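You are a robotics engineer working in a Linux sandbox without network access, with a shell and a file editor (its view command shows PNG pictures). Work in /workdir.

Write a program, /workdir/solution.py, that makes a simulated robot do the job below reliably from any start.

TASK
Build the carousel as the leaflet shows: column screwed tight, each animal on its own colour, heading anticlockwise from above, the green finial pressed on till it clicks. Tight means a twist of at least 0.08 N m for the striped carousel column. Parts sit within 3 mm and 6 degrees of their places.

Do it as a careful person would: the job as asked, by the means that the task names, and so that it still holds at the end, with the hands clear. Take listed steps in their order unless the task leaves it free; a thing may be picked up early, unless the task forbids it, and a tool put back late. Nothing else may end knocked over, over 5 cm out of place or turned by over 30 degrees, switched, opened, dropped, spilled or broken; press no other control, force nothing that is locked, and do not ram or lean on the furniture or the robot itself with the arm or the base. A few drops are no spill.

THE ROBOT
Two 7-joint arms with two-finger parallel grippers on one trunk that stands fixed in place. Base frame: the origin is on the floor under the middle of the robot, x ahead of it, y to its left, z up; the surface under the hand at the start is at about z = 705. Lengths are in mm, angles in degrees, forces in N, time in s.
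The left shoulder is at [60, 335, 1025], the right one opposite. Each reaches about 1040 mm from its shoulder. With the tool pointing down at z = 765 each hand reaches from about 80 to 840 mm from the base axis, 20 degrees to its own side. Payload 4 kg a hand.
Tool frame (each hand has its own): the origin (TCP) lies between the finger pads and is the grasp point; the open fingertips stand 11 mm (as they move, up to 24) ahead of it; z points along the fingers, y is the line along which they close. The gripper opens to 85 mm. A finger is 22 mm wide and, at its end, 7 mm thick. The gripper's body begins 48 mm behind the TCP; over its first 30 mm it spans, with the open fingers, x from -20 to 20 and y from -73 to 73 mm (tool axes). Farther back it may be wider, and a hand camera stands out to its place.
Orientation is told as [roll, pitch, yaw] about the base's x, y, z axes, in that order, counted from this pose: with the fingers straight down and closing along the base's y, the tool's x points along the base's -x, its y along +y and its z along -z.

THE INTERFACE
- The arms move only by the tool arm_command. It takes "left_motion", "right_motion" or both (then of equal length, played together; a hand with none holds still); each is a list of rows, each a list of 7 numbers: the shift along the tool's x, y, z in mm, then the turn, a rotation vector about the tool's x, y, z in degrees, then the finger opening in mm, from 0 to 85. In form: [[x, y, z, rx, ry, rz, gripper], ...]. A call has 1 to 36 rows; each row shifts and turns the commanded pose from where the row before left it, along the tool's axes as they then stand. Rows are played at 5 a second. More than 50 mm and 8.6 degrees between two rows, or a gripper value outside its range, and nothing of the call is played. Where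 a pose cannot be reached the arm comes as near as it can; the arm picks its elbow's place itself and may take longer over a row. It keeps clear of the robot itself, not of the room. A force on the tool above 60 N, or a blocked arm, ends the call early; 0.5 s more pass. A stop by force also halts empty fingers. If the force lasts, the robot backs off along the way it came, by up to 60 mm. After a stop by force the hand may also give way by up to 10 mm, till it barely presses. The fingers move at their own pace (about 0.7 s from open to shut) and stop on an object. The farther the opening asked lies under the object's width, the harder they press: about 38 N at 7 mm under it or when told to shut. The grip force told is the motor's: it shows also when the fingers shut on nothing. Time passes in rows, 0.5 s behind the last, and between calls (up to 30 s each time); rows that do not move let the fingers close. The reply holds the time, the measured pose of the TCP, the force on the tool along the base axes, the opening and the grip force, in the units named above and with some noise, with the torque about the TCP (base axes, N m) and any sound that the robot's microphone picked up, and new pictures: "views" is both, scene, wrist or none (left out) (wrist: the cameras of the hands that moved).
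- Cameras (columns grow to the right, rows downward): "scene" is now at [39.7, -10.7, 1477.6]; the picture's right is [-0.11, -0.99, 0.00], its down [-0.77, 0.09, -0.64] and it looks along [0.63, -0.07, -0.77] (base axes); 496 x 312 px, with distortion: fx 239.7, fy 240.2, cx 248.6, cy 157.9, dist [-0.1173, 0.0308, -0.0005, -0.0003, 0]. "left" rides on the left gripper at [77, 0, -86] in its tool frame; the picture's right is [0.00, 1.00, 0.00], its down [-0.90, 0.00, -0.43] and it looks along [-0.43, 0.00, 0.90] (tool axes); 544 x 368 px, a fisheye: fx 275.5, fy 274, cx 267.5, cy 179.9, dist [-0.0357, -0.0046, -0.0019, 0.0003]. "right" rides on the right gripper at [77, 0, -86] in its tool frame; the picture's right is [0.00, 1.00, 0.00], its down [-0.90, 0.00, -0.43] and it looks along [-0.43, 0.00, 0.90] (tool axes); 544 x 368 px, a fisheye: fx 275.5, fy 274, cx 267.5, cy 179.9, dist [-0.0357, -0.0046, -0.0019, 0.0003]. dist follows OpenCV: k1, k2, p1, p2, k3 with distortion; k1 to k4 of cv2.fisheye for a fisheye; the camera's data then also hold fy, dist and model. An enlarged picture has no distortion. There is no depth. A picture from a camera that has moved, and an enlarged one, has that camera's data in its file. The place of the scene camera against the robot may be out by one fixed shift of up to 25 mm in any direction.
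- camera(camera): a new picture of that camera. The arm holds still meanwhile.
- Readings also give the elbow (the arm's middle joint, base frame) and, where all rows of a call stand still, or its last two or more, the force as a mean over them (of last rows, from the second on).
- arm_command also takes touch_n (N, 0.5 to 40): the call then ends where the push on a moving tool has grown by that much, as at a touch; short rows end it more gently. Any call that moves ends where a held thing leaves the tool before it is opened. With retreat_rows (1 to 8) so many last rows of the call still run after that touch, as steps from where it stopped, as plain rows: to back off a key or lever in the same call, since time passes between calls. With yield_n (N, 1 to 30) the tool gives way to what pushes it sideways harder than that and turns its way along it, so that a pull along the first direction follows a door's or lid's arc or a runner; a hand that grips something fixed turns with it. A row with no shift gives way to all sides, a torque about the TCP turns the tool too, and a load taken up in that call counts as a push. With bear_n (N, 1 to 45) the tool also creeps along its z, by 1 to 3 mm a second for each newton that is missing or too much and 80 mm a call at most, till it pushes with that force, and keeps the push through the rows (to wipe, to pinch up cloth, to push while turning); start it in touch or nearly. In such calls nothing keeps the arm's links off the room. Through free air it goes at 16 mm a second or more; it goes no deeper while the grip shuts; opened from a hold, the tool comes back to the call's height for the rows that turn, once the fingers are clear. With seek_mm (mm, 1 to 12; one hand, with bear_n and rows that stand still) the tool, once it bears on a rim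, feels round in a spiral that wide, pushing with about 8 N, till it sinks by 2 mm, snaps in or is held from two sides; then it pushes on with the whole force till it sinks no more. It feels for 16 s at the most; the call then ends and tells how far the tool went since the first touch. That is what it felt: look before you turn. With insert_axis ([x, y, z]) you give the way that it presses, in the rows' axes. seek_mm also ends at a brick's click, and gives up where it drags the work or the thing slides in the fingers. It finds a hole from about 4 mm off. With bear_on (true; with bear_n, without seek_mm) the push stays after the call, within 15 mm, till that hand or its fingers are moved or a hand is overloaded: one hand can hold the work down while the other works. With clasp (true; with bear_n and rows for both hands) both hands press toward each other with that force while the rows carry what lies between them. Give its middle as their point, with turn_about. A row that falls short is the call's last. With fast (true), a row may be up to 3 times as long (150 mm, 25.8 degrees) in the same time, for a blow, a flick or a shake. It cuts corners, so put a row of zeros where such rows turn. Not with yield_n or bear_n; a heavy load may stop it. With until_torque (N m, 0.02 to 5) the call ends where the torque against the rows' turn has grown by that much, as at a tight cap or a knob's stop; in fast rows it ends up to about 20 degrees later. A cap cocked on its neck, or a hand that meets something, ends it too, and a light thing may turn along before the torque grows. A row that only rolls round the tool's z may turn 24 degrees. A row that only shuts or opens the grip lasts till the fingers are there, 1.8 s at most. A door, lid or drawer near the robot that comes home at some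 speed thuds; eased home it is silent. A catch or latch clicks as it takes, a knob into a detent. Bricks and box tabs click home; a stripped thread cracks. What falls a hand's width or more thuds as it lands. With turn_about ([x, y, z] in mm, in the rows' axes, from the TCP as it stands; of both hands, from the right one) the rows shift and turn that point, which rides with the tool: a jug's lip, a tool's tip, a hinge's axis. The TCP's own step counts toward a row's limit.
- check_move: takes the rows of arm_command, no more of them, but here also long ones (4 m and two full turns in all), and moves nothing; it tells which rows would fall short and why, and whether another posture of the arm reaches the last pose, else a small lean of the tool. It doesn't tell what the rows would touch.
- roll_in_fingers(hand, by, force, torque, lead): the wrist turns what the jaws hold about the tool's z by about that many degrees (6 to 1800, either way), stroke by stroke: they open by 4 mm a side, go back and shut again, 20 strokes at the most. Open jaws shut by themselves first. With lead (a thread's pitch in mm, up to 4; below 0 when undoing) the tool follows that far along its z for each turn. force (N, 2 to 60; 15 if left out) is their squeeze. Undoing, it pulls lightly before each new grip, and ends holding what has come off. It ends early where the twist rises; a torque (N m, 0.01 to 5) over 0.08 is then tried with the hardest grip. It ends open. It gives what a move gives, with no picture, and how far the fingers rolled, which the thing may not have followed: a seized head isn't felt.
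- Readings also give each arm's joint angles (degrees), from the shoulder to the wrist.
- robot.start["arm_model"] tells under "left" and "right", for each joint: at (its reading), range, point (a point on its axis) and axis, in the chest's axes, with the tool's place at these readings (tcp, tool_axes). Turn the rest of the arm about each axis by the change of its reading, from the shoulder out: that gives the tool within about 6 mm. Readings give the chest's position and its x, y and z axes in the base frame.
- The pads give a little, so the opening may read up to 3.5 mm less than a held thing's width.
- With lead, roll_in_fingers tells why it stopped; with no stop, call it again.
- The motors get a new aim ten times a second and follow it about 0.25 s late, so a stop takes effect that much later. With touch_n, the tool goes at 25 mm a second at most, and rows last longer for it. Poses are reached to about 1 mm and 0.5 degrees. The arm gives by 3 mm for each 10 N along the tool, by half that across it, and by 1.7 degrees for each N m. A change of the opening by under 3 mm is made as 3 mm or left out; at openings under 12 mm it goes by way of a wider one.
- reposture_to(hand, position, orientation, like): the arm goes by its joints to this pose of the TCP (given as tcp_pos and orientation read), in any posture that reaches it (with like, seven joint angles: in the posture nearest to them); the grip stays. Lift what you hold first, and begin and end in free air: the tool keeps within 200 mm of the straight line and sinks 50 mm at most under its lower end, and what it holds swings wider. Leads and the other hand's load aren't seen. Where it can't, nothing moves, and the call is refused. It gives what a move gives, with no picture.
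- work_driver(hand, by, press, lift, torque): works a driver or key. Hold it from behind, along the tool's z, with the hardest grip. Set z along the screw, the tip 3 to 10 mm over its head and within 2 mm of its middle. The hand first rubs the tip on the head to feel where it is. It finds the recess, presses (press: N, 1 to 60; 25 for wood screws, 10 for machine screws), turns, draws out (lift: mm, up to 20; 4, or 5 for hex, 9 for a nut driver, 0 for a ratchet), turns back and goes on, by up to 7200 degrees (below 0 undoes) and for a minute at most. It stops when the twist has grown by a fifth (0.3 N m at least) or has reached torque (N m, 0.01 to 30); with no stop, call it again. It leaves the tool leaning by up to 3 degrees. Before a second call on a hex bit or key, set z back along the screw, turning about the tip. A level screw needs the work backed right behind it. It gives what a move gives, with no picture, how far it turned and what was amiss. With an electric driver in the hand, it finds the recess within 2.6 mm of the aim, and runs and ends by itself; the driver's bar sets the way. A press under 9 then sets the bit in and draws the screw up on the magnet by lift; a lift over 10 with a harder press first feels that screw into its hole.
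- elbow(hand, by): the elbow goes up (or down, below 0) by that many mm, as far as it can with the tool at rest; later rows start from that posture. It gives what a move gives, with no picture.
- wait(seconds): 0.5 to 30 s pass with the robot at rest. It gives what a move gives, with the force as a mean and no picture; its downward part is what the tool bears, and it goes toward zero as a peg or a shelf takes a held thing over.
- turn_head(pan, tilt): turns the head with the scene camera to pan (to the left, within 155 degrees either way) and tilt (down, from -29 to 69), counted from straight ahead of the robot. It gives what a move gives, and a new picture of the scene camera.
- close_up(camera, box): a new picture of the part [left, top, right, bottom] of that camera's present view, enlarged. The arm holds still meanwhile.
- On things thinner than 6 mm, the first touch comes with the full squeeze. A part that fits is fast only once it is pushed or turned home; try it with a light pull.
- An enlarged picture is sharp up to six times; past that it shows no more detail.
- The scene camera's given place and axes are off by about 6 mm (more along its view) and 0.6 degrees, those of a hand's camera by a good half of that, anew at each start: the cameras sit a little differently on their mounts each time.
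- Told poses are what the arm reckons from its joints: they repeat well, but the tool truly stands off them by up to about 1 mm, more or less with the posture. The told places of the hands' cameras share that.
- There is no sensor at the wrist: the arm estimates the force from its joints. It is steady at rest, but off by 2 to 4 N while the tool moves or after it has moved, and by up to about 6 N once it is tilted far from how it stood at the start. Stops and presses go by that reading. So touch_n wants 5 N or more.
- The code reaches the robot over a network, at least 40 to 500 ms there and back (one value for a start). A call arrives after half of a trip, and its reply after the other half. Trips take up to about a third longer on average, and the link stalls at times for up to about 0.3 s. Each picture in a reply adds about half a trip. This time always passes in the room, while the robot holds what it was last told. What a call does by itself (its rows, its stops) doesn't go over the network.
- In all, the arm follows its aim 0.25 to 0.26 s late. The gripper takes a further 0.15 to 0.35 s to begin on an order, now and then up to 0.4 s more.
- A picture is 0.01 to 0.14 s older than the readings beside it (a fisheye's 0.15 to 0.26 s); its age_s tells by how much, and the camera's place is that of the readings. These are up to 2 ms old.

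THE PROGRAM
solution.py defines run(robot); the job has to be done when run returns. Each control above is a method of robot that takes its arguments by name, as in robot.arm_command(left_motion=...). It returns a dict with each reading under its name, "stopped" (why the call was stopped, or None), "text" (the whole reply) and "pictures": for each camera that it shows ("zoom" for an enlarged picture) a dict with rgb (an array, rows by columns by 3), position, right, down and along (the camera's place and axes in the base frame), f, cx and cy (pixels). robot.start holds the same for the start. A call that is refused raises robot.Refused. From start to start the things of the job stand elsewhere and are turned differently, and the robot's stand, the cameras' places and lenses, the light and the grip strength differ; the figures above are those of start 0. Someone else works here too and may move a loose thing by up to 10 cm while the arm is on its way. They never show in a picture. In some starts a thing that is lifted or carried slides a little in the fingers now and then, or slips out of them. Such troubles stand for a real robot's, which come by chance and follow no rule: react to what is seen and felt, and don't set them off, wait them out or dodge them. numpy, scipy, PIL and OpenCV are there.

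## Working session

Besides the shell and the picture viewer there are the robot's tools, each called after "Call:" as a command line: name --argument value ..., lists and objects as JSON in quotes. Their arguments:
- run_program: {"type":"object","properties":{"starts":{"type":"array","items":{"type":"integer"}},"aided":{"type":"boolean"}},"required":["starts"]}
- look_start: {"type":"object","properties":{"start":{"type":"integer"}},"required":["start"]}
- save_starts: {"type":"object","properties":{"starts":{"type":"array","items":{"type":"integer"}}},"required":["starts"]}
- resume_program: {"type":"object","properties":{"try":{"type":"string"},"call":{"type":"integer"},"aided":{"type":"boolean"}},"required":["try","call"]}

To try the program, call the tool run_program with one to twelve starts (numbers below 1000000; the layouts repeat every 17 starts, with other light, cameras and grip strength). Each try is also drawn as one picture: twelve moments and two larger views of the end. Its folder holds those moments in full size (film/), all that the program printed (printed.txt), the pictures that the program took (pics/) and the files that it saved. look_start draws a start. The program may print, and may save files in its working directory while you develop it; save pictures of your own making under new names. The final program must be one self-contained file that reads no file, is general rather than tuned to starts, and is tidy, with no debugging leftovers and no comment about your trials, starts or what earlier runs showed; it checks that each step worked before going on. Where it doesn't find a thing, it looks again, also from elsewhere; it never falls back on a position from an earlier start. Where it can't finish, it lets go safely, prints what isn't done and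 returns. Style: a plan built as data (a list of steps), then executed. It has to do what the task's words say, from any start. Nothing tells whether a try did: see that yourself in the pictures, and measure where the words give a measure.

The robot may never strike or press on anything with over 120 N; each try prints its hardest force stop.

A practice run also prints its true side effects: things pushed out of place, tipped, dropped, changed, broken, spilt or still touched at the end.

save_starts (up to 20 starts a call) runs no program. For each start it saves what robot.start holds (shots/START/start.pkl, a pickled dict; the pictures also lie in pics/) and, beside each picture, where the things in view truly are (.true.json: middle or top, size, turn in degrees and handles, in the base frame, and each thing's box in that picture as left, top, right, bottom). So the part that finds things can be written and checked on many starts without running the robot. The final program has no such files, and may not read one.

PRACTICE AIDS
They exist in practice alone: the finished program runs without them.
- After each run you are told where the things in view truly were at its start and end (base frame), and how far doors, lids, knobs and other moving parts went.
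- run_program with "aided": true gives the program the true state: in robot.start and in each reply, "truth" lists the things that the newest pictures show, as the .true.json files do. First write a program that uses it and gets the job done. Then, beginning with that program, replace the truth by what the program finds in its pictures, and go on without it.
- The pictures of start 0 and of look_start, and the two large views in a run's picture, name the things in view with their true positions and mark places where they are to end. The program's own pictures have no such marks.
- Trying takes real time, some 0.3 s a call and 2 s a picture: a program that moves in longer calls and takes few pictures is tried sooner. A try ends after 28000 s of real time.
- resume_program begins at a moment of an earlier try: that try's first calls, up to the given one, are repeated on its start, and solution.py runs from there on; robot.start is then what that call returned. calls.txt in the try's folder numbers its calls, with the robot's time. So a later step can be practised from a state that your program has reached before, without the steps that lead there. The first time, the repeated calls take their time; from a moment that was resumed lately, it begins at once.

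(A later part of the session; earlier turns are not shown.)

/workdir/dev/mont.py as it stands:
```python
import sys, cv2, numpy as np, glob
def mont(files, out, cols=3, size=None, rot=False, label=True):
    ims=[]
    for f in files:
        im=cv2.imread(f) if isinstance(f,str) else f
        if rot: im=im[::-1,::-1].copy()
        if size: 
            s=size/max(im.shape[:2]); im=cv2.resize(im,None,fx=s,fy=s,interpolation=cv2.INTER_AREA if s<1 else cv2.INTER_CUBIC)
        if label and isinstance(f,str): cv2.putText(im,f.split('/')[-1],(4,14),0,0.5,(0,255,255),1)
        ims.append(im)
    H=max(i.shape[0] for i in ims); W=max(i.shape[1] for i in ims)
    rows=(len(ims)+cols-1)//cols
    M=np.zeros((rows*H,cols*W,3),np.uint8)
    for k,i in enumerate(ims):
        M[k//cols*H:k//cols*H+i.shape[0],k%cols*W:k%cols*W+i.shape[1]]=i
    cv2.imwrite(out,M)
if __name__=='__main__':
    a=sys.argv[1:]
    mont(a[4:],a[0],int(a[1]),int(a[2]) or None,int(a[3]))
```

```bash
cd /workdir; cat dev/f_world.py; cat dev/debug.py; cat dev/vt.py; cat dev/truth.py
```

```text
# --------------------------------------------------------------------------------- world and planning

Target = namedtuple('Target', 'pose cost hub')  # where a part may go, and how the carousel has to stand for it
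Move = namedtuple('Move', 'cost arm grasp width target')


class World:
    """What is known of the things on the table, and the choice of moves among them."""

    def __init__(self, arms):
        self.arms = arms
        self.loose, self.built, self.hub = {}, [], np.eye(4)  # poses of loose parts; the carousel's parts and frame
        self.trays = {}
        self.floor, self.back = TABLE_Z + 120, np.inf  # the hands keep above floor, and before the things at the back
        self.failed = []  # (part, tool pose) of grasps that did not work

    def pose(self, name, hub=None):
        for arm in self.arms:
            if arm.holds == name:
                return arm.pose @ arm.held
        return self.seat(name, hub) if name in self.built else self.loose[name]

    def seat(self, name, hub=None):
        return (self.hub if hub is None else hub) @ PARTS[name].seat

    def rack(self):
        return self.trays['right'] @ upright([0, 105, 6])

    def bodies(self, skip=None, hub=None):
        """Shapes and poses of all that stands on the table."""
        names = [name for name in [*self.loose, *self.built] if name != skip]
        trays = [(shape, pose) for pose in self.trays.values() for shape in (RIM, TRAY_FLOOR)]
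        return ([(PARTS[name].shape, self.pose(name, hub)) for name in names] + trays
                + ([(RACK, self.rack())] if 'right' in self.trays else []))

    def ground(self, point):
        """The height of what a thing would rest on there."""
        line = np.array([[*point[:2], z] for z in np.arange(TABLE_Z, TABLE_Z + 140, 0.5)])
        supports = [TRAY_FLOOR, RACK] + [PARTS[name].shape for name in ('foot', 'platform', 'canopy') if name in self.built]
        return max([TABLE_Z] + [line[shape.distance(apply(inv(pose), line)) < 0.2, 2].max(initial=0)
                                for shape, pose in self.bodies() if shape in supports])

    def gaps(self, tool, opening, bodies, load=np.zeros((0, 3))):
        """The room between a hand (with the points of its load) and the table, the back and each body near it."""
        hand = Hand(round(opening))
        points = apply(tool, np.vstack([hand.corners, load]))
        low, high = points.min(0), points.max(0)
        gaps = [low[2] - self.floor, self.back - (points[:, 0] - 0.45 * (points[:, 2] - TABLE_Z)).max()]
        for shape, pose in bodies:
            centre = apply(pose, shape.centre)
            if norm(centre - np.clip(centre, low, high)) < shape.radius + 30:
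                skin = apply(pose, shape.skin)
                skin = skin[((skin > low - 30) & (skin < high + 30)).all(1)]
                gaps.append(min(shape.distance(apply(inv(pose), points)).min(),
                                hand.distance(apply(inv(tool), skin)).min(initial=30)))
        return np.array(gaps)

    def crowding(self, tool, width, name, pose, hub=None, open_by=13):
        """A cost for how little room the hand has at a part, open and shut; infinite if too little."""
        shut = tool @ frame((fingertip(width) - fingertip(width + 6)) * Z)
        cost = 0
        for hand in ((shut, width + 6), (tool, width + open_by)):
            gaps = self.gaps(*hand, self.bodies(name, hub))
            if gaps.min() < 2.2 or self.gaps(*hand, [(PARTS[name].shape, pose)]).min() < 1.8:
                return np.inf
            cost += np.maximum(10 - gaps, 0).sum()
        return cost

    def deepest(self, name, pose, grasp):
        """The cost of a grasp with the deepest bite that there is room for, and its pose."""
        def crowding(bite):
            return self.crowding(pose @ grasp.pose @ frame(bite * Z), grasp.width, name, pose)
        if grasp.bites and crowding(grasp.bites[-1][0]) < np.inf:
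            for bite, length in grasp.bites:
                cost = crowding(bite) + 2 * max(12 - length, 0)
                if cost < np.inf:
                    cost += 40 * sum(part == name and apart(tool, pose @ grasp.pose)[1] < 25 for part, tool in self.failed)
                    return cost, grasp.pose @ frame(bite * Z)
        return np.inf, None

    @staticmethod
    def strain(arm, tools, rise):
        """The strain of reaching tools from above."""
        return np.maximum(arm.strain(tools), arm.strain(shifted(tools, rise * Z)))

    def transfer(self, name, pose, targets, accept=None):
        """The cheapest move that takes a part from a pose to one of the targets in one grasp, or None."""
        part = PARTS[name]
        grasps = np.array([grasp.pose for grasp in part.grasps])
        goals = np.array([target.pose for target in targets])[None] @ grasps[:, None]
        costs = np.array([self.strain(arm, pose @ grasps, 35)[:, None] + self.strain(arm, goals, part.entry + 10)
                          for arm in self.arms]) + [target.cost for target in targets]
        costs += 40 * np.array([grasp.width == 20 for grasp in part.grasps])[:, None]  # by the cheeks only if need be
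        deepest = lru_cache(None)(lambda g: self.deepest(name, pose, part.grasps[g]))
        accepted = lru_cache(None)(lambda t: accept is None or accept(targets[t]))
        best, checks = Move(np.inf, None, None, None, None), 0
        for a, g, t in zip(*np.unravel_index(np.argsort(costs, axis=None), costs.shape)):
            if costs[a, g, t] >= best.cost or checks > (60 if best.arm else 1500):
                break
            cost, grasp = deepest(g)
            if cost + costs[a, g, t] < best.cost:
                target, width, checks = targets[t], part.grasps[g].width, checks + 1
                cost += costs[a, g, t] + self.crowding(target.pose @ grasp, width, name, target.pose, target.hub, 10)
                if cost < best.cost and accepted(t):
                    best = Move(cost, self.arms[a], grasp, width, target)
        return best if best.arm else None

    def delivery(self, arm, targets):
        """The cheapest target for the part that an arm holds, or None."""
        tools = np.array([target.pose for target in targets]) @ inv(arm.held)
        costs = self.strain(arm, tools, PARTS[arm.holds].entry + 10) + [target.cost for target in targets]
        costs += [0.03 * abs(arm.roll(tool) - arm.roll(arm.pose)) for tool in tools]
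        for t in np.argsort(costs)[:40]:
            if costs[t] < np.inf:
                gaps = self.gaps(tools[t], arm.width + 10, self.bodies())
                costs[t] += 2 * np.maximum(10 - gaps, 0).sum() if gaps.min() > 1 else np.inf
        t = min(np.argsort(costs)[:40], key=lambda t: costs[t])
        return targets[t] if costs[t] < np.inf else None

    def seats(self, name, turning=False):
        """The part's places on the carousel; with turning, also those that a turn of the platform gives."""
        hubs = [(self.hub @ upright(0 * Z, by), 30 + abs(by) / 10) for by in range(-150, 181, 30) if by and turning]
        return [Target(self.seat(name, hub) @ upright(0 * Z, turn), cost, hub)
                for hub, cost in [(self.hub, 0)] + hubs for turn in PARTS[name].turns]

    def clearings(self, name):
        """Upright places for a part on free, flat ground in the trays."""
        shape = PARTS[name].shape
        reach = norm(shape.skin[:, :2], axis=1).max()
        others = np.vstack([apply(pose, body.skin) for body, pose in self.bodies(name) if body is not TRAY_FLOOR])
        spots = np.vstack([apply(pose, grid(90, 30) + 6 * Z) for pose in self.trays.values()])
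        room = np.array([norm(others[:, :2] - spot[:2], axis=1).min() for spot in spots]) - reach
        costs = np.maximum(45 - room, 0) + norm(spots - self.hub[:3, 3], axis=1) / 15 + np.where(room > 8, 0, np.inf)
        chosen = []
        for k in np.argsort(costs):
            if costs[k] < np.inf and all(norm(spots[k] - spots[j]) > 80 for j in chosen):
                chosen.append(k)
        return [Target(upright(spots[k], yaw), costs[k], None) for k in chosen[:6] for yaw in range(0, 360, 30)]

    def load(self, arm):
        return apply(arm.held, PARTS[arm.holds].shape.skin[::3]) if arm.holds else np.zeros((0, 3))

    def route(self, arm, goal):
        """Poses that lead to a goal: straight if there is room, else up, across and down."""
        bodies, load, opening = self.bodies(), self.load(arm), max(arm.opening, arm.gap)

        def room(pose):
            return self.gaps(pose, opening, bodies, load).min()
        for rise in range(-30, 300, 30):
            level = max(arm.pose[2, 3], goal[2, 3]) + rise
            start, end = (pose if rise < 0 else arm.drawn_in(shifted(pose, (level - pose[2, 3]) * Z))
                          for pose in (arm.pose, goal))
            if all(room(pose) > 18 for pose in [start] + arm.path(end, start, step=20)):
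                break
        legs = [arm.path(start), arm.path(end, start), arm.path(goal, end)]
        return [arm.drawn_in(pose) for leg in legs[:2] for pose in leg + leg[-1:]] + legs[2]

    def viewpoint(self, arm, name, pose, near, unlike=(), distance=None):
        """A pose of the tool, close to the pose near, from which a part shows well."""
        part, mount = PARTS[name], arm.mount
        centre, distance = apply(pose, part.shape.centre), distance or 175 + 1.2 * part.shape.radius
        attitudes = [near[:3, :3]] + [attitude(*angles) for angles in product(range(0, 360, 30), (-15, 0, 15, 30, 45))]
        options = []
        for axes, gaze, stretch in product(attitudes, (0, 12, 24), (1, 1.2, 1.5)):
            sight = axes @ mount[:3, :3] @ rot(gaze * X) @ Z
            tool = frame(centre - stretch * distance * sight - axes @ mount[:3, 3], axes)
            slant, (shift, turn) = angle_between(sight, -Z), apart(tool, near)
            if part.aslant <= slant < 50 and all(angle_between(sight, other) > 28 for other in unlike):
                options.append((shift / 45 + turn / 8 + 8 * (stretch - 1) + max(slant - 32, 0) / 4 + arm.strain(tool) / 15, tool))
        bodies, load, best = self.bodies(), self.load(arm), (np.inf, None)
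        for cost, tool in sorted(options, key=lambda option: option[0]):
            if cost >= best[0]:
                break
            if self.gaps(tool, max(arm.opening, arm.gap), bodies, load).min() > 22:
                view = View(arm.lens, tool @ mount)
                view.blockers = [(Hand(round(max(arm.gap, arm.opening * bool(arm.holds)))), tool)] + self.blockers(name)
                view.blockers += [(PARTS[arm.holds].shape, tool @ arm.held)] if arm.holds else []
                seen = view.sees(apply(pose, part.shape.edges[view.facing(part.shape, pose, 70), 0]))
                best = min(best, (cost + 40 * (1 - seen.mean()) ** 2 * 2, tool), key=lambda option: option[0])
        if best[1] is None:
            raise Trouble(f'the {arm.side} hand finds no view of the {name}')
        return best[1]

    def blockers(self, name):
        return [(shape, pose) for shape, pose in self.bodies(name) if shape not in (RIM, TRAY_FLOOR)]

    def touch_plan(self, tips, hubs, width, skip, closing=None):
        """The arm and its poses, all turned alike, that bring the fingertips to each of tips in turn."""
        options = []
        for arm, yaw, pitch in product(self.arms, range(0, 360, 15), (0, 6, -6, 12, -12, 18, -18, 25, -25)):
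            axes = attitude(yaw, pitch)
            tools = np.array([frame(tip - fingertip(width) * axes[:, 2], axes) for tip in tips])
            across = 0 if closing is None else 8 * abs(closing @ np.cross(axes[:, 1], Z))
            options.append((self.strain(arm, tools, 20).max() + across, arm, tools))
        for cost, arm, tools in sorted(options, key=lambda option: option[0]):
            if cost < np.inf and all(self.gaps(tool, width + 12, self.bodies(skip, hub)).min() > 5
                                     for tool, hub in list(zip(tools, hubs))[::2]):
                return arm, list(tools)
        raise Trouble(f'no hand can reach the {skip}')


import pickle, time
np.set_printoptions(precision=2, suppress=True, linewidth=200)
def show(T): return f'{T[:3,3]} yaw {heading(T):.1f} tilt {swing(Z,T[:3,2])[:2]}'
def overlay(shot,items,s=1,gain=1.3):
    im=cv2.resize(np.clip(shot.picture['rgb'][:,:,::-1]*float(gain),0,255).astype(np.uint8),None,fx=s,fy=s,interpolation=cv2.INTER_CUBIC)
    for shape,pose in items:
        index,pixels,normals,scale=shot.edges(shape,pose)
        if not len(index): continue
        miss=shot.seek(shape.channels[index],pixels,normals,np.maximum(.8*scale,2))/scale
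        for u,m in zip(pixels,miss):
            c=(0,255,0) if abs(m)<.25 else (255,255,0) if abs(m)<.5 else (255,0,255)
            cv2.circle(im,tuple(int(v) for v in ((u+.5)*s-.5)*16),14,c,-1,cv2.LINE_AA,4)
    return im
class Debug:
    n=0; verbose=True; keep=True
    def say(s,*a): print(*a)
    def call(s,arm,poses,options):
        keys=('left_','right_','clock','chest','head pan','left joints allow','right joints allow')
        notes=[l for l in arm.reply['text'].split('\n') if l and not l.startswith(keys)]
        e=f'{arm.pose[:3,3]} err {arm.pose[:3,3]-poses[-1][:3,3]} {rotvec(arm.pose[:3,:3]@poses[-1][:3,:3].T)}' if poses else ''
        if s.verbose or notes: print(f"   t{arm.reply['clock']:.0f}",arm.side[0],len(poses),e,'F',arm.force,'M',np.array(arm.reply[arm.side+'_ft_torque']),'o',arm.opening,'q',np.round(arm.joints).astype(int),options or '',notes or '')
    def shot(s,arm,shot):
        s.n+=1; shot.number=s.n
        if s.keep: pickle.dump(dict(picture=shot.picture,tool=arm.pose.copy(),side=arm.side,opening=arm.opening,camera=shot.camera.copy(),mount=arm.mount.copy()),open(f's{s.n:03d}.pkl','wb'))
    def fit(s,name,shape,shots,r,draw=True):
        print(' FIT',name,[x.number for x in shots],show(r.pose),round(r.share,2),r.count)
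        if draw:
            for x in shots[-2:]: cv2.imwrite(f'f{x.number:03d}_{name}.jpg',overlay(x,[(shape,r.pose)]))
DEBUG=Debug()
import sys, glob, pickle, time; sys.path.insert(0,'/workdir/dev')
for f in ('a_geometry','b_shapes','c_vision','d_hand'): exec(open(f'/workdir/dev/{f}.py').read())
from mont import mont
from truth import truth
np.set_printoptions(precision=2, suppress=True, linewidth=170)
def NN(side): return frame([76.7,0,-86.9 if side=='left' else -85.5],Rotation.from_matrix(np.array([[0,1,0],[-.9028,0,-.43],[-.43,0,.9028]]).T).as_matrix())
MOUNT={'004':[-3.96,4.19,7.42,.35,-.18,.24],'005':[-3.41,0.75,3.5,-0.03,0.04,-0.4],'006':[-2.55,1.76,1.55,.07,.15,-.43]}
def shot_of(f):
    p=pickle.load(open(f,'rb'))
    if 'picture' in p:
        s=Shot(p['picture'],p['camera'],p.get('aim',np.eye(3))); s.blockers=[(Hand(p['opening']),p['tool'])]; s.tool=p['tool']; s.data=p; return s
    d=MOUNT[f.split('/')[-2][:3]]
    T=p['tool'] if 'tool' in p else frame(p['tcp'],p['R'])
    s=Shot(p,T@NN(p.get('side','left'))@frame(d[:3],rot(d[3:]))); s.blockers=[(Hand(85),T)]; s.tool=T; return s
def misses(shot,shape,pose,reach=.8):
    index,pixels,normals=shot.edges(shape,pose)
    if not len(index): return index,pixels,np.zeros(0)
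    scale=shot.scale(apply(pose,shape.edges[index,0]))
    return index,pixels,shot.seek(shape.channels[index],pixels,normals,np.maximum(reach*scale,2.5))/scale
def overlay(shot,items,s=1,gain=1.3):
    im=cv2.resize(np.clip(shot.picture["rgb"][:,:,::-1]*float(gain),0,255).astype(np.uint8),None,fx=s,fy=s,interpolation=cv2.INTER_CUBIC)
    for shape,pose in items:
        index,pixels,miss=misses(shot,shape,pose)
        for u,m in zip(pixels,miss):
            c=(0,255,0) if abs(m)<.25 else (255,255,0) if abs(m)<.5 else (255,0,255)
            cv2.circle(im,tuple(int(v) for v in ((u+.5)*s-.5)*16),14,c,-1,cv2.LINE_AA,4)
    return im
def show(T): return f'{T[:3,3]} yaw {heading(T):.2f} tilt {swing(Z,T[:3,2])[:2]}'
import json
def truth(s):
    T={}
    for c in ('scene','left','right'):
        d=json.load(open(f'/workdir/shots/{s%17}/pics/000_{c}.true.json'))
        for t in d['things']:
            k=t['name'].split()[-1]
            e=(*t['centre'],t['yaw'],t['tilt'])
            if e not in T.setdefault(k,[]): T[k].append(e)
    return T
if __name__=='__main__':
  for s in range(17):
    T=truth(s)
    print(s,' '.join(f"{k[:4]}"+str([tuple(int(x) for x in (e if k in('duck','rabbit','tray') else e[:2])) for e in v]).replace(' ','').strip('[]') for k,v in T.items()))
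```

```bash
cd /workdir; python3 dev/truth.py; cat dev/x4.py; cat dev/x1.py; cat dev/x2.py; cat dev/x3.py; ls runs; cat dev/mont.py
```

```text
0 foot(647,-20) ring(711,147) plat(659,296) pole(563,-233),(613,-233),(663,-233),(713,-233) dog(541,329) duck(633,-539,725,119,0) fish(545,215) rabb(552,-424,733,-80,0) cano(668,-383) colu(631,146) fini(556,137) tray(638,-338,718,-90,0),(629,246,712,-89,0)
1 foot(659,-62) ring(724,111) plat(683,264) pole(560,-245),(610,-245),(660,-245),(710,-245) dog(567,304) duck(530,-305,731,-149,0) fish(564,190) rabb(533,-393,734,-14,3) cano(665,-395) colu(644,116) fini(569,112) tray(650,215,712,-93,0),(635,-350,718,-90,0)
2 foot(541,-106) ring(652,69) plat(622,224) pole(490,-289),(540,-283),(589,-277),(639,-271) dog(509,273) duck(488,-379,731,92,0) fish(497,160) rabb(502,-479,733,-73,0) cano(612,-425) colu(573,79) fini(497,81) tray(577,-384,718,-83,0),(586,178,712,-97,0)
3 foot(671,55) ring(718,281) plat(654,426) pole(560,-145),(610,-145),(660,-145),(710,-145) dog(533,449) duck(547,-234,731,85,0) fish(547,336) rabb(536,-321,733,154,0) cano(661,-284) colu(638,274) fini(564,259) tray(635,-250,718,-90,0),(629,373,712,-85,0)
4 foot(731,-154) ring(806,37) plat(770,191) pole(662,-337),(712,-336),(762,-334),(812,-333) dog(656,236) duck(651,-426,731,87,0) fish(648,123) rabb(656,-528,733,-78,0) cano(771,-484) colu(726,45) fini(651,44) tray(740,-440,718,-88,0),(736,144,712,-95,0)
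5 foot(638,-105) ring(723,110),(835,-320) plat(687,264) pole(561,-291),(611,-292),(661,-293),(711,-294) dog(573,309) duck(630,-327,731,-166,0) fish(565,196) rabb(585,-565,731,-157,11) cano(663,-443) colu(643,118) fini(568,117) tray(634,-398,718,-91,0)
6 foot(613,-22) ring(762,149) plat(707,297) pole(611,-207),(661,-211),(711,-215),(760,-219) dog(588,326) duck(591,-295,731,80,0) fish(595,213) rabb(585,-396,733,-85,0) cano(704,-365) colu(682,146) fini(608,135) tray(679,246,712,-88,0),(677,-318,718,-95,0)
7 foot(707,-78) ring(806,92) plat(767,246) pole(639,-281),(689,-277),(738,-273),(788,-270) dog(652,288) duck(633,-371,731,89,0) fish(647,174) rabb(700,-578,727,119,0) cano(755,-423) colu(726,98) fini(651,95) tray(722,-380,718,-86,0)
8 foot(610,27) ring(693,236) plat(654,389) pole(560,-145),(610,-145),(660,-145),(710,-145) dog(539,432) duck(535,-355,731,41,0) fish(533,318) rabb(547,-445,715,148,90) cano(685,-294) colu(613,242) fini(538,239) tray(620,341,712,-94,0),(635,-250,718,-90,0)
9 foot(632,-57) ring(716,115) plat(674,268) pole(560,-245),(610,-245),(660,-245),(710,-245) dog(558,308) duck(547,-334,731,85,0) fish(555,194) rabb(549,-435,733,-80,0) cano(665,-395) colu(636,120) fini(560,116) tray(641,219,712,-93,0),(635,-350,718,-90,0)
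10 foot(654,-120) ring(801,100) plat(749,250) pole(660,-295),(710,-295),(760,-295),(810,-295) dog(631,282) duck(647,-384,731,85,0) fish(635,168) rabb(718,-583,727,11,0) cano(765,-445) colu(721,99) fini(646,90) tray(735,-400,718,-90,0),(720,199,712,-89,0)
11 foot(697,-19) ring(753,158) plat(711,311) pole(614,-172),(664,-174),(714,-176),(764,-179) dog(595,351) duck(585,-274,731,72,0) fish(592,237) rabb(669,-490,727,43,0) cano(709,-282) colu(673,162) fini(598,158) tray(678,262,712,-93,0),(684,-280,718,-93,0)
12 foot(598,-111) ring(695,58) plat(660,213) pole(560,-295),(610,-295),(660,-295),(710,-295) dog(546,258) duck(542,-335,731,-1,0) fish(538,144) rabb(535,-520,733,-105,0) cano(665,-445) colu(615,66) fini(540,65) tray(625,166,712,-96,0),(635,-400,718,-90,0)
13 foot(674,49) ring(770,215) plat(753,372) pole(605,-159),(655,-158),(705,-156),(755,-155) dog(646,431) duck(595,-249,731,87,0) fish(624,319) rabb(602,-377,733,100,0) cano(715,-306) colu(692,232) fini(617,241) tray(684,-262,718,-88,0),(713,330,712,-103,0)
14 foot(517,-122) ring(642,114),(785,-320) plat(591,264) pole(501,-290),(551,-291),(601,-293),(651,-294) dog(473,297) duck(515,-572,726,-73,9) fish(477,183) rabb(485,-480,733,-82,0) cano(602,-443) colu(562,114) fini(488,105) tray(573,-397,718,-92,0)
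15 foot(643,-58) ring(765,169) plat(708,317) pole(613,-208),(663,-212),(713,-216),(762,-220) dog(589,345) duck(593,-296,731,81,0) fish(597,231) rabb(618,-541,727,-19,0) cano(706,-366) colu(685,165) fini(611,154) tray(680,-319,718,-94,0),(680,265,712,-87,0)
16 foot(521,33) ring(655,247) plat(627,402) pole(497,-134),(547,-134),(597,-134),(647,-134) dog(515,452) duck(484,-223,731,85,0) fish(502,339) rabb(485,-324,733,-80,0) cano(620,-246) colu(576,258) fini(501,260) tray(590,357,712,-98,0),(572,-239,718,-90,0)
def run(robot):
    L,R=both(robot)
    def T(arm,*n):
        t=tr(robot.camera(camera=arm.side),*n); print('      TRUTH',t); return t
    def animal(arm,name,guess,P,k,lean,up,zc,zt):
        DEBUG.verbose=False
        arm.gap=85
        arm.move(frame([guess[0,3],guess[1,3],950],attitude(180)))
        p=measure(arm,name,guess,[(180,-5),(180+70*(-arm.sign),-5)],220)
        p=upright(p[:3,3],heading(p))
        z=rot(lean*X)@-Z; x=up*np.cross(X,z); Rg=np.stack([x,np.cross(z,x),z],1)
        x0,x1=SH[name].section[:,0].min(),SH[name].section[:,0].max()
        tip=np.array([(x0+x1)/2,(zc-zt)*np.tan(np.radians(lean)),zt])
        g=p@frame(tip-fingertip(x1-x0)*z,Rg)
        DEBUG.verbose=True
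        held=pick(arm,name,p,g,x1-x0+14,0,170)
        place=upright(apply(P,53*radial(90*k)+14*Z),heading(P)+90*k+90)
        put(arm,name,held,place,97,x1-x0+10,up=110)
        T(arm,name,'pole','platform')
    def spin(arm,P,k,by):
        b=heading(P)+90*k; arm.gap=20
        g=frame(apply(P,53*radial(90*k)+109*Z),attitude(b))
        arm.move(shifted(g,70*Z)); arm.move(g,step=10,touch_n=7); arm.grip(12)
        n=int(abs(by)/6)
        arm.follow([turned(g,by*t/n*Z,P[:3,3]) for t in range(1,n+1)],still=2)
        arm.grip(22); arm.move(shifted(arm.pose,70*Z)); T(arm,'pole','platform')
        return turned(P,by*Z,P[:3,3])
    P=upright([629.8,-57,737],-45.8)
    animal(R,'rabbit',upright([549,-439,711],-80),P,3,25,1,18,8)
    R.move(frame([420,-420,980],attitude(200)))
    animal(L,'fish',upright([555,194,711],-105),P,2,25,-1,19,8)
    P=measure(L,'platform',P,[(150,15)],300)
    P=spin(L,P,1,90) if 0 else spin(L,P,2,90)
    P=measure(L,'platform',P,[(150,15)],300)
    P=spin(L,P,1,90)
    P=measure(L,'platform',P,[(150,15)],300)
    P=upright([*P[:2,3],737],heading(P))
    animal(L,'dog',upright([558,308,711],-85),P,0,25,1,30,13)
    P=measure(L,'platform',P,[(150,15)],300); P=upright([*P[:2,3],737],heading(P))
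    L.move(frame([420,420,980],attitude(150)))
    animal(R,'duck',upright([547,-338,711],85),P,1,22,1,29,13)
    P=measure(R,'platform',P,[(200,15)],300); P=upright([*P[:2,3],737],heading(P))
    for yaw in (200,270):
        view(R,P[:3,3]+90*Z,250,rot(yaw*Z)@rot(-8*Y)@DOWN); R.shot(P[:3,3]+70*Z,85)
    R.move(frame([600,-300,950],attitude(180)))
    C=measure(R,'canopy',upright([665,-398,711],-35),[(180,10)],270); C=upright(C[:3,3],heading(C))
    held=pick(R,'canopy',C,frame(C[:3,3]+(27+fingertip(26))*Z,attitude(180)),42,0,200)
    HI=globals(); HI['HIGH']=20
    put(R,'canopy',held,upright(P[:3,3]+92*Z,heading(C)+wrap(heading(P)-heading(C),90)),52,40,up=50)
    T(R,'pole','platform','canopy')
    R.move(frame([420,-420,980],attitude(200)))
    L.move(frame([560,116,950],attitude(180)))
    N=measure(L,'finial',upright([560,116,711]),[(180,-5),(110,-5)],200); N=upright(N[:3,3])
    held=pick(L,'finial',N,frame(N[:3,3]+(4+fingertip(23))*Z,attitude(170)),40,0,190)
    put(L,'finial',held,upright(P[:3,3]+130*Z,-20),15,36,up=25)
    T(L,'finial','canopy','column')
    L.grip(0); L.move(frame(P[:3,3]+(130+27+24)*Z,L.pose[:3,:3]),step=5,touch_n=5)
    for f in (10,20,30,40,45):
        L.follow([],still=8,bear_n=f); T(L,'finial','canopy','column')
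    L.move(shifted(L.pose,40*Z)); L.move(frame([420,420,980],attitude(150)))
SH=dict(foot=foot(),ring=ring(),platform=platform(),column=column(),canopy=canopy(),pole=pole(),finial=finial(),
  dog=animal(PROF['dog'],'red'),duck=animal(PROF['duck'],'yellow'),fish=animal(PROF['fish'],'blue'),rabbit=animal(PROF['rabbit'],'pink'))
def view(arm,P,dist,R):
    arm.move(frame(np.array(P,float)-R@(arm.mount[:3,3]+arm.mount[:3,2]*dist),R),still=2)
def measure(arm,name,guess,views,dist=230,mount=None,spread=[5,5,5,3,3,8]):
    sh=SH[name]; c=apply(guess,sh.centre); shots=[]
    for yaw,pitch in views:
        view(arm,c,dist,rot(yaw*Z)@rot(pitch*Y)@DOWN); shots.append(arm.shot(c,sh.radius+10))
    if mount is not None:
        guess=fit(sh,shots[:1],guess,[10,10,10,3,3,8],10).pose
    r=fit(sh,shots,guess,spread,8 if mount is not None else 4,mount); DEBUG.fit(name,sh,shots,r)
    return r.pose
def pick(arm,name,pose,tool,wide,shut,up=120):
    arm.gap=wide
    arm.move(shifted(tool,up*Z)); arm.move(shifted(tool,45*Z)); arm.settle(shifted(tool,40*Z))
    s=arm.shot(apply(pose,SH[name].centre),SH[name].radius+8); DEBUG.fit(name,SH[name],[s],fit(SH[name],[s],pose,[3,3,3,2,2,4],2))
    arm.move(tool,step=10,touch_n=8,still=1); arm.grip(shut); print('grip force',arm.reply[arm.side+'_grip_force'])
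    held=inv(arm.pose)@pose
    arm.move(shifted(arm.pose,up*Z),step=25,still=2)
    return inhand(arm,name,held)
def inhand(arm,name,held):
    pose=arm.pose@held
    s=arm.shot(apply(pose,SH[name].centre),SH[name].radius+8); r=fit(SH[name],[s],pose,[3,3,3,3,3,4],3); DEBUG.fit(name+'_held',SH[name],[s],r)
    d=inv(arm.pose)@r.pose; print('  in hand change',d[:3,3]-held[:3,3],rotvec(d[:3,:3]@held[:3,:3].T))
    return held
def put(arm,name,held,place,above,wide,up=130,**kw):
    tool=place@inv(held)
    arm.move(shifted(tool,(above+50)*Z)); arm.settle(shifted(tool,above*Z))
    inhand(arm,name,held)
    arm.move(shifted(tool,-3*Z),step=10,touch_n=7,**kw); print('PUT',name,'left to go',(arm.pose@held)[:3,3]-place[:3,3])
    if wide:
        arm.grip(wide); arm.move(shifted(arm.pose,up*Z),step=25)
def run(robot):
    L,R=Arm(robot,'left'),Arm(robot,'right')
    for a in (L,R): a.told=a.mount.copy()
    R.move(frame([400,-450,1000],attitude(-180)))
    S={}
    m0=L.mount.copy()
    S['platform']=measure(L,'platform',upright([674,268,711],TR['platform'][0][3]+45),[(60,-15),(110,10),(180,15),(250,10),(180,35)],270,L.mount)
    d=inv(m0)@L.mount; print('mount',d[:3,3],rotvec(d[:3,:3]))
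    S['foot']=measure(L,'foot',upright([632,-57,705]),[(150,25),(90,10),(210,15)],250)
    L.shot(); L.shot(np.array([632,-57,775.]),10); L.shot(np.array([716,115,717.]),20)
    S['ring']=measure(L,'ring',upright([716,115,711]),[(160,25),(100,10)])
    F=upright(S['foot'][:3,3])
    held=pick(L,'ring',upright(S['ring'][:3,3]),frame(S['ring'][:3,3]+(fingertip(40)+2)*Z,attitude(180)),56,30,150)
    put(L,'ring',held,shifted(F,20*Z),58,52)
    measure(L,'ring',shifted(F,20*Z),[(150,10),(90,10)])
    held=pick(L,'platform',upright(S['platform'][:3,3],heading(S['platform'])),frame(S['platform'][:3,3]+(fingertip(32)+15.5)*Z,attitude(180)),48,0,160)
    P=upright(F[:3,3]+32*Z,heading(S['platform'])-30)
    put(L,'platform',held,P,46,48)
    S['platform']=measure(L,'platform',P,[(150,20),(90,10)],270)
    S['column']=measure(L,'column',upright([636,120,711]),[(160,10),(100,0)],250)
    held=pick(L,'column',upright(S['column'][:3,3]),frame(S['column'][:3,3]+67*Z,attitude(170)),42,0,140)
    put(L,'column',held,upright(F[:3,3]+61*Z,-20),16,None)
    S['held']=held; S['mountL']=L.mount
    pickle.dump(S,open('state.pkl','wb'))
    L.shot()
    for k in range(3):
        r=L.read(robot.roll_in_fingers(hand='left',by=1800,force=15,torque=0.2,lead=1.25)); DEBUG.call(L,[L.pose],{}); print({k:v for k,v in r.items() if not k.startswith(('left','right','text','pict','chest'))})
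        L.shot()
        if r['stopped'] or 'twist' in r['text']: break
    L.grip(50); L.move(shifted(L.pose,100*Z))
    measure(L,'column',shifted(F,61*Z),[(150,-5),(90,-5)],250)
    measure(L,'foot',F,[(150,-15),(90,-15)],250)
def run(robot):
    robot.start.setdefault('pictures',{})
    robot.start['pictures'].setdefault('right',robot.start['pictures']['left'])
    L=Arm(robot,'left'); L.gap=0
    z0=L.pose[:3,3].copy()
    def T():
        t={n:(c,y) for n,c,y,_ in tr(robot.camera(camera='left'),'foot','column','platform')}
        rel=wrap(t['column'][1]-t['foot'][1]); print('      ',t,'REL',rel); return rel,t['column'][0][2]
    def back(by):
        L.follow([shifted(L.pose,4*Z)]); L.grip(38); L.move(frame(z0,L.pose[:3,:3])); roll(L,by,step=24); L.move(frame(z0,L.pose[:3,:3])); L.grip(0)
    roll(L,160,step=24,bear_n=12); T()
    for k in range(6):
        back(-320); r=roll(L,320,step=16,bear_n=15,until_torque=0.35); rel,z=T()
        if r['stopped'] or (z<821 and abs(wrap(rel-69))<30): break
    back(-100)
    for k in range(12):
        r=roll(L,5,step=2.5,bear_n=40); T()
        if r['stopped']: break
def both(robot):
    robot.start.setdefault('pictures',{})
    for s in ('left','right'):
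        if s not in robot.start['pictures']: robot.start['pictures'][s]=robot.camera(camera=s)['pictures'][s]
    L,R=Arm(robot,'left'),Arm(robot,'right')
    for a in (L,R): a.told=a.mount.copy()
    L.mount=S['mountL']
    return L,R
def run(robot):
    L,R=both(robot); L.gap=0
    z0=L.pose[:3,3].copy()
    def T(arm,*n): print('      TRUTH',tr(robot.camera(camera=arm.side),*n))
    def back(by):
        L.follow([shifted(L.pose,4*Z)]); L.grip(38); L.move(frame(z0,L.pose[:3,:3])); roll(L,by,step=24); L.grip(0)
    roll(L,160,step=24,bear_n=12)
    for k in range(5):
        back(-320); r=roll(L,320,step=24,bear_n=14,until_torque=0.3)
        if r['stopped']: break
    T(L,'foot','column')
    back(-120)
    roll(L,1,bear_n=22); L.follow([],still=5,bear_n=22)
    roll(L,30,step=3,bear_n=22); L.follow([],still=3,bear_n=22); L.grip(38); T(L,'foot','column')
    L.move(shifted(L.pose,12*Z)); L.move(frame(z0,L.pose[:3,:3])); L.grip(0); roll(L,-20,step=3); T(L,'foot','column')
    roll(L,50,step=3,bear_n=22); L.grip(38); T(L,'foot','column')
    L.move(frame([600,-40,940],L.pose[:3,:3])); L.move(frame([420,420,980],attitude(150)))
    DEBUG.verbose=False
    m0=R.mount.copy()
    S['canopy']=measure(R,'canopy',upright([665,-395,711],-35),[(80,-10),(180,15),(270,10),(180,35)],270,R.mount)
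    d=inv(m0)@R.mount; print('mount',d[:3,3],rotvec(d[:3,:3])); S['mountR']=R.mount
    R.move(frame([560,-150,950],attitude(200)))
    t=tr(robot.camera(camera='right'),'platform')[0]
    P=measure(R,'platform',upright(np.array(t[1])-14*Z,t[2]+45),[(200,25),(270,20)],290)
    DEBUG.verbose=True
    for k in range(4):
        p=upright([560+50*k,-245,711])
        R.move(frame([560,-200,950],attitude(190)))
        p=measure(R,'pole',p,[(180,25),(260,10)],230,spread=[3,3,1,2,2,.01])
        ax=p[:3,2]; g=frame(apply(p,[0,0,97]),rot(swing(Z,ax))@attitude(180))
        held=pick(R,'pole',p,g,28,0,130)
        b=heading(P)+90*k; yaw=200+wrap(b-200,180); yaw=np.clip(yaw,150,250)
        hole=apply(P,53*radial(90*k)+14*Z)
        put(R,'pole',held,upright(hole-13*Z,yaw-180),22,24,up=70)
        T(R,'pole','platform')
    P=measure(R,'platform',P,[(200,25),(270,20)],300)
    for k in range(4):
        measure(R,'pole',upright(apply(P,53*radial(90*k)+2*Z)),[(200,25),(270,20)],240,spread=[3,3,3,3,3,.01])
    S['platform']=P
    pickle.dump(S,open('state.pkl','wb'))
    R.shot()
002_start16
003_start16
004_start16
005_start10
006_start4
007_start9
008_start9
009_start9
010_start9
011_start9
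012_start9
import sys, cv2, numpy as np, glob
def mont(files, out, cols=3, size=None, rot=False, label=True):
    ims=[]
    for f in files:
        im=cv2.imread(f) if isinstance(f,str) else f
        if rot: im=im[::-1,::-1].copy()
        if size: 
            s=size/max(im.shape[:2]); im=cv2.resize(im,None,fx=s,fy=s,interpolation=cv2.INTER_AREA if s<1 else cv2.INTER_CUBIC)
        if label and isinstance(f,str): cv2.putText(im,f.split('/')[-1],(4,14),0,0.5,(0,255,255),1)
        ims.append(im)
    H=max(i.shape[0] for i in ims); W=max(i.shape[1] for i in ims)
    rows=(len(ims)+cols-1)//cols
    M=np.zeros((rows*H,cols*W,3),np.uint8)
    for k,i in enumerate(ims):
        M[k//cols*H:k//cols*H+i.shape[0],k%cols*W:k%cols*W+i.shape[1]]=i
    cv2.imwrite(out,M)
if __name__=='__main__':
    a=sys.argv[1:]
    mont(a[4:],a[0],int(a[1]),int(a[2]) or None,int(a[3]))
```

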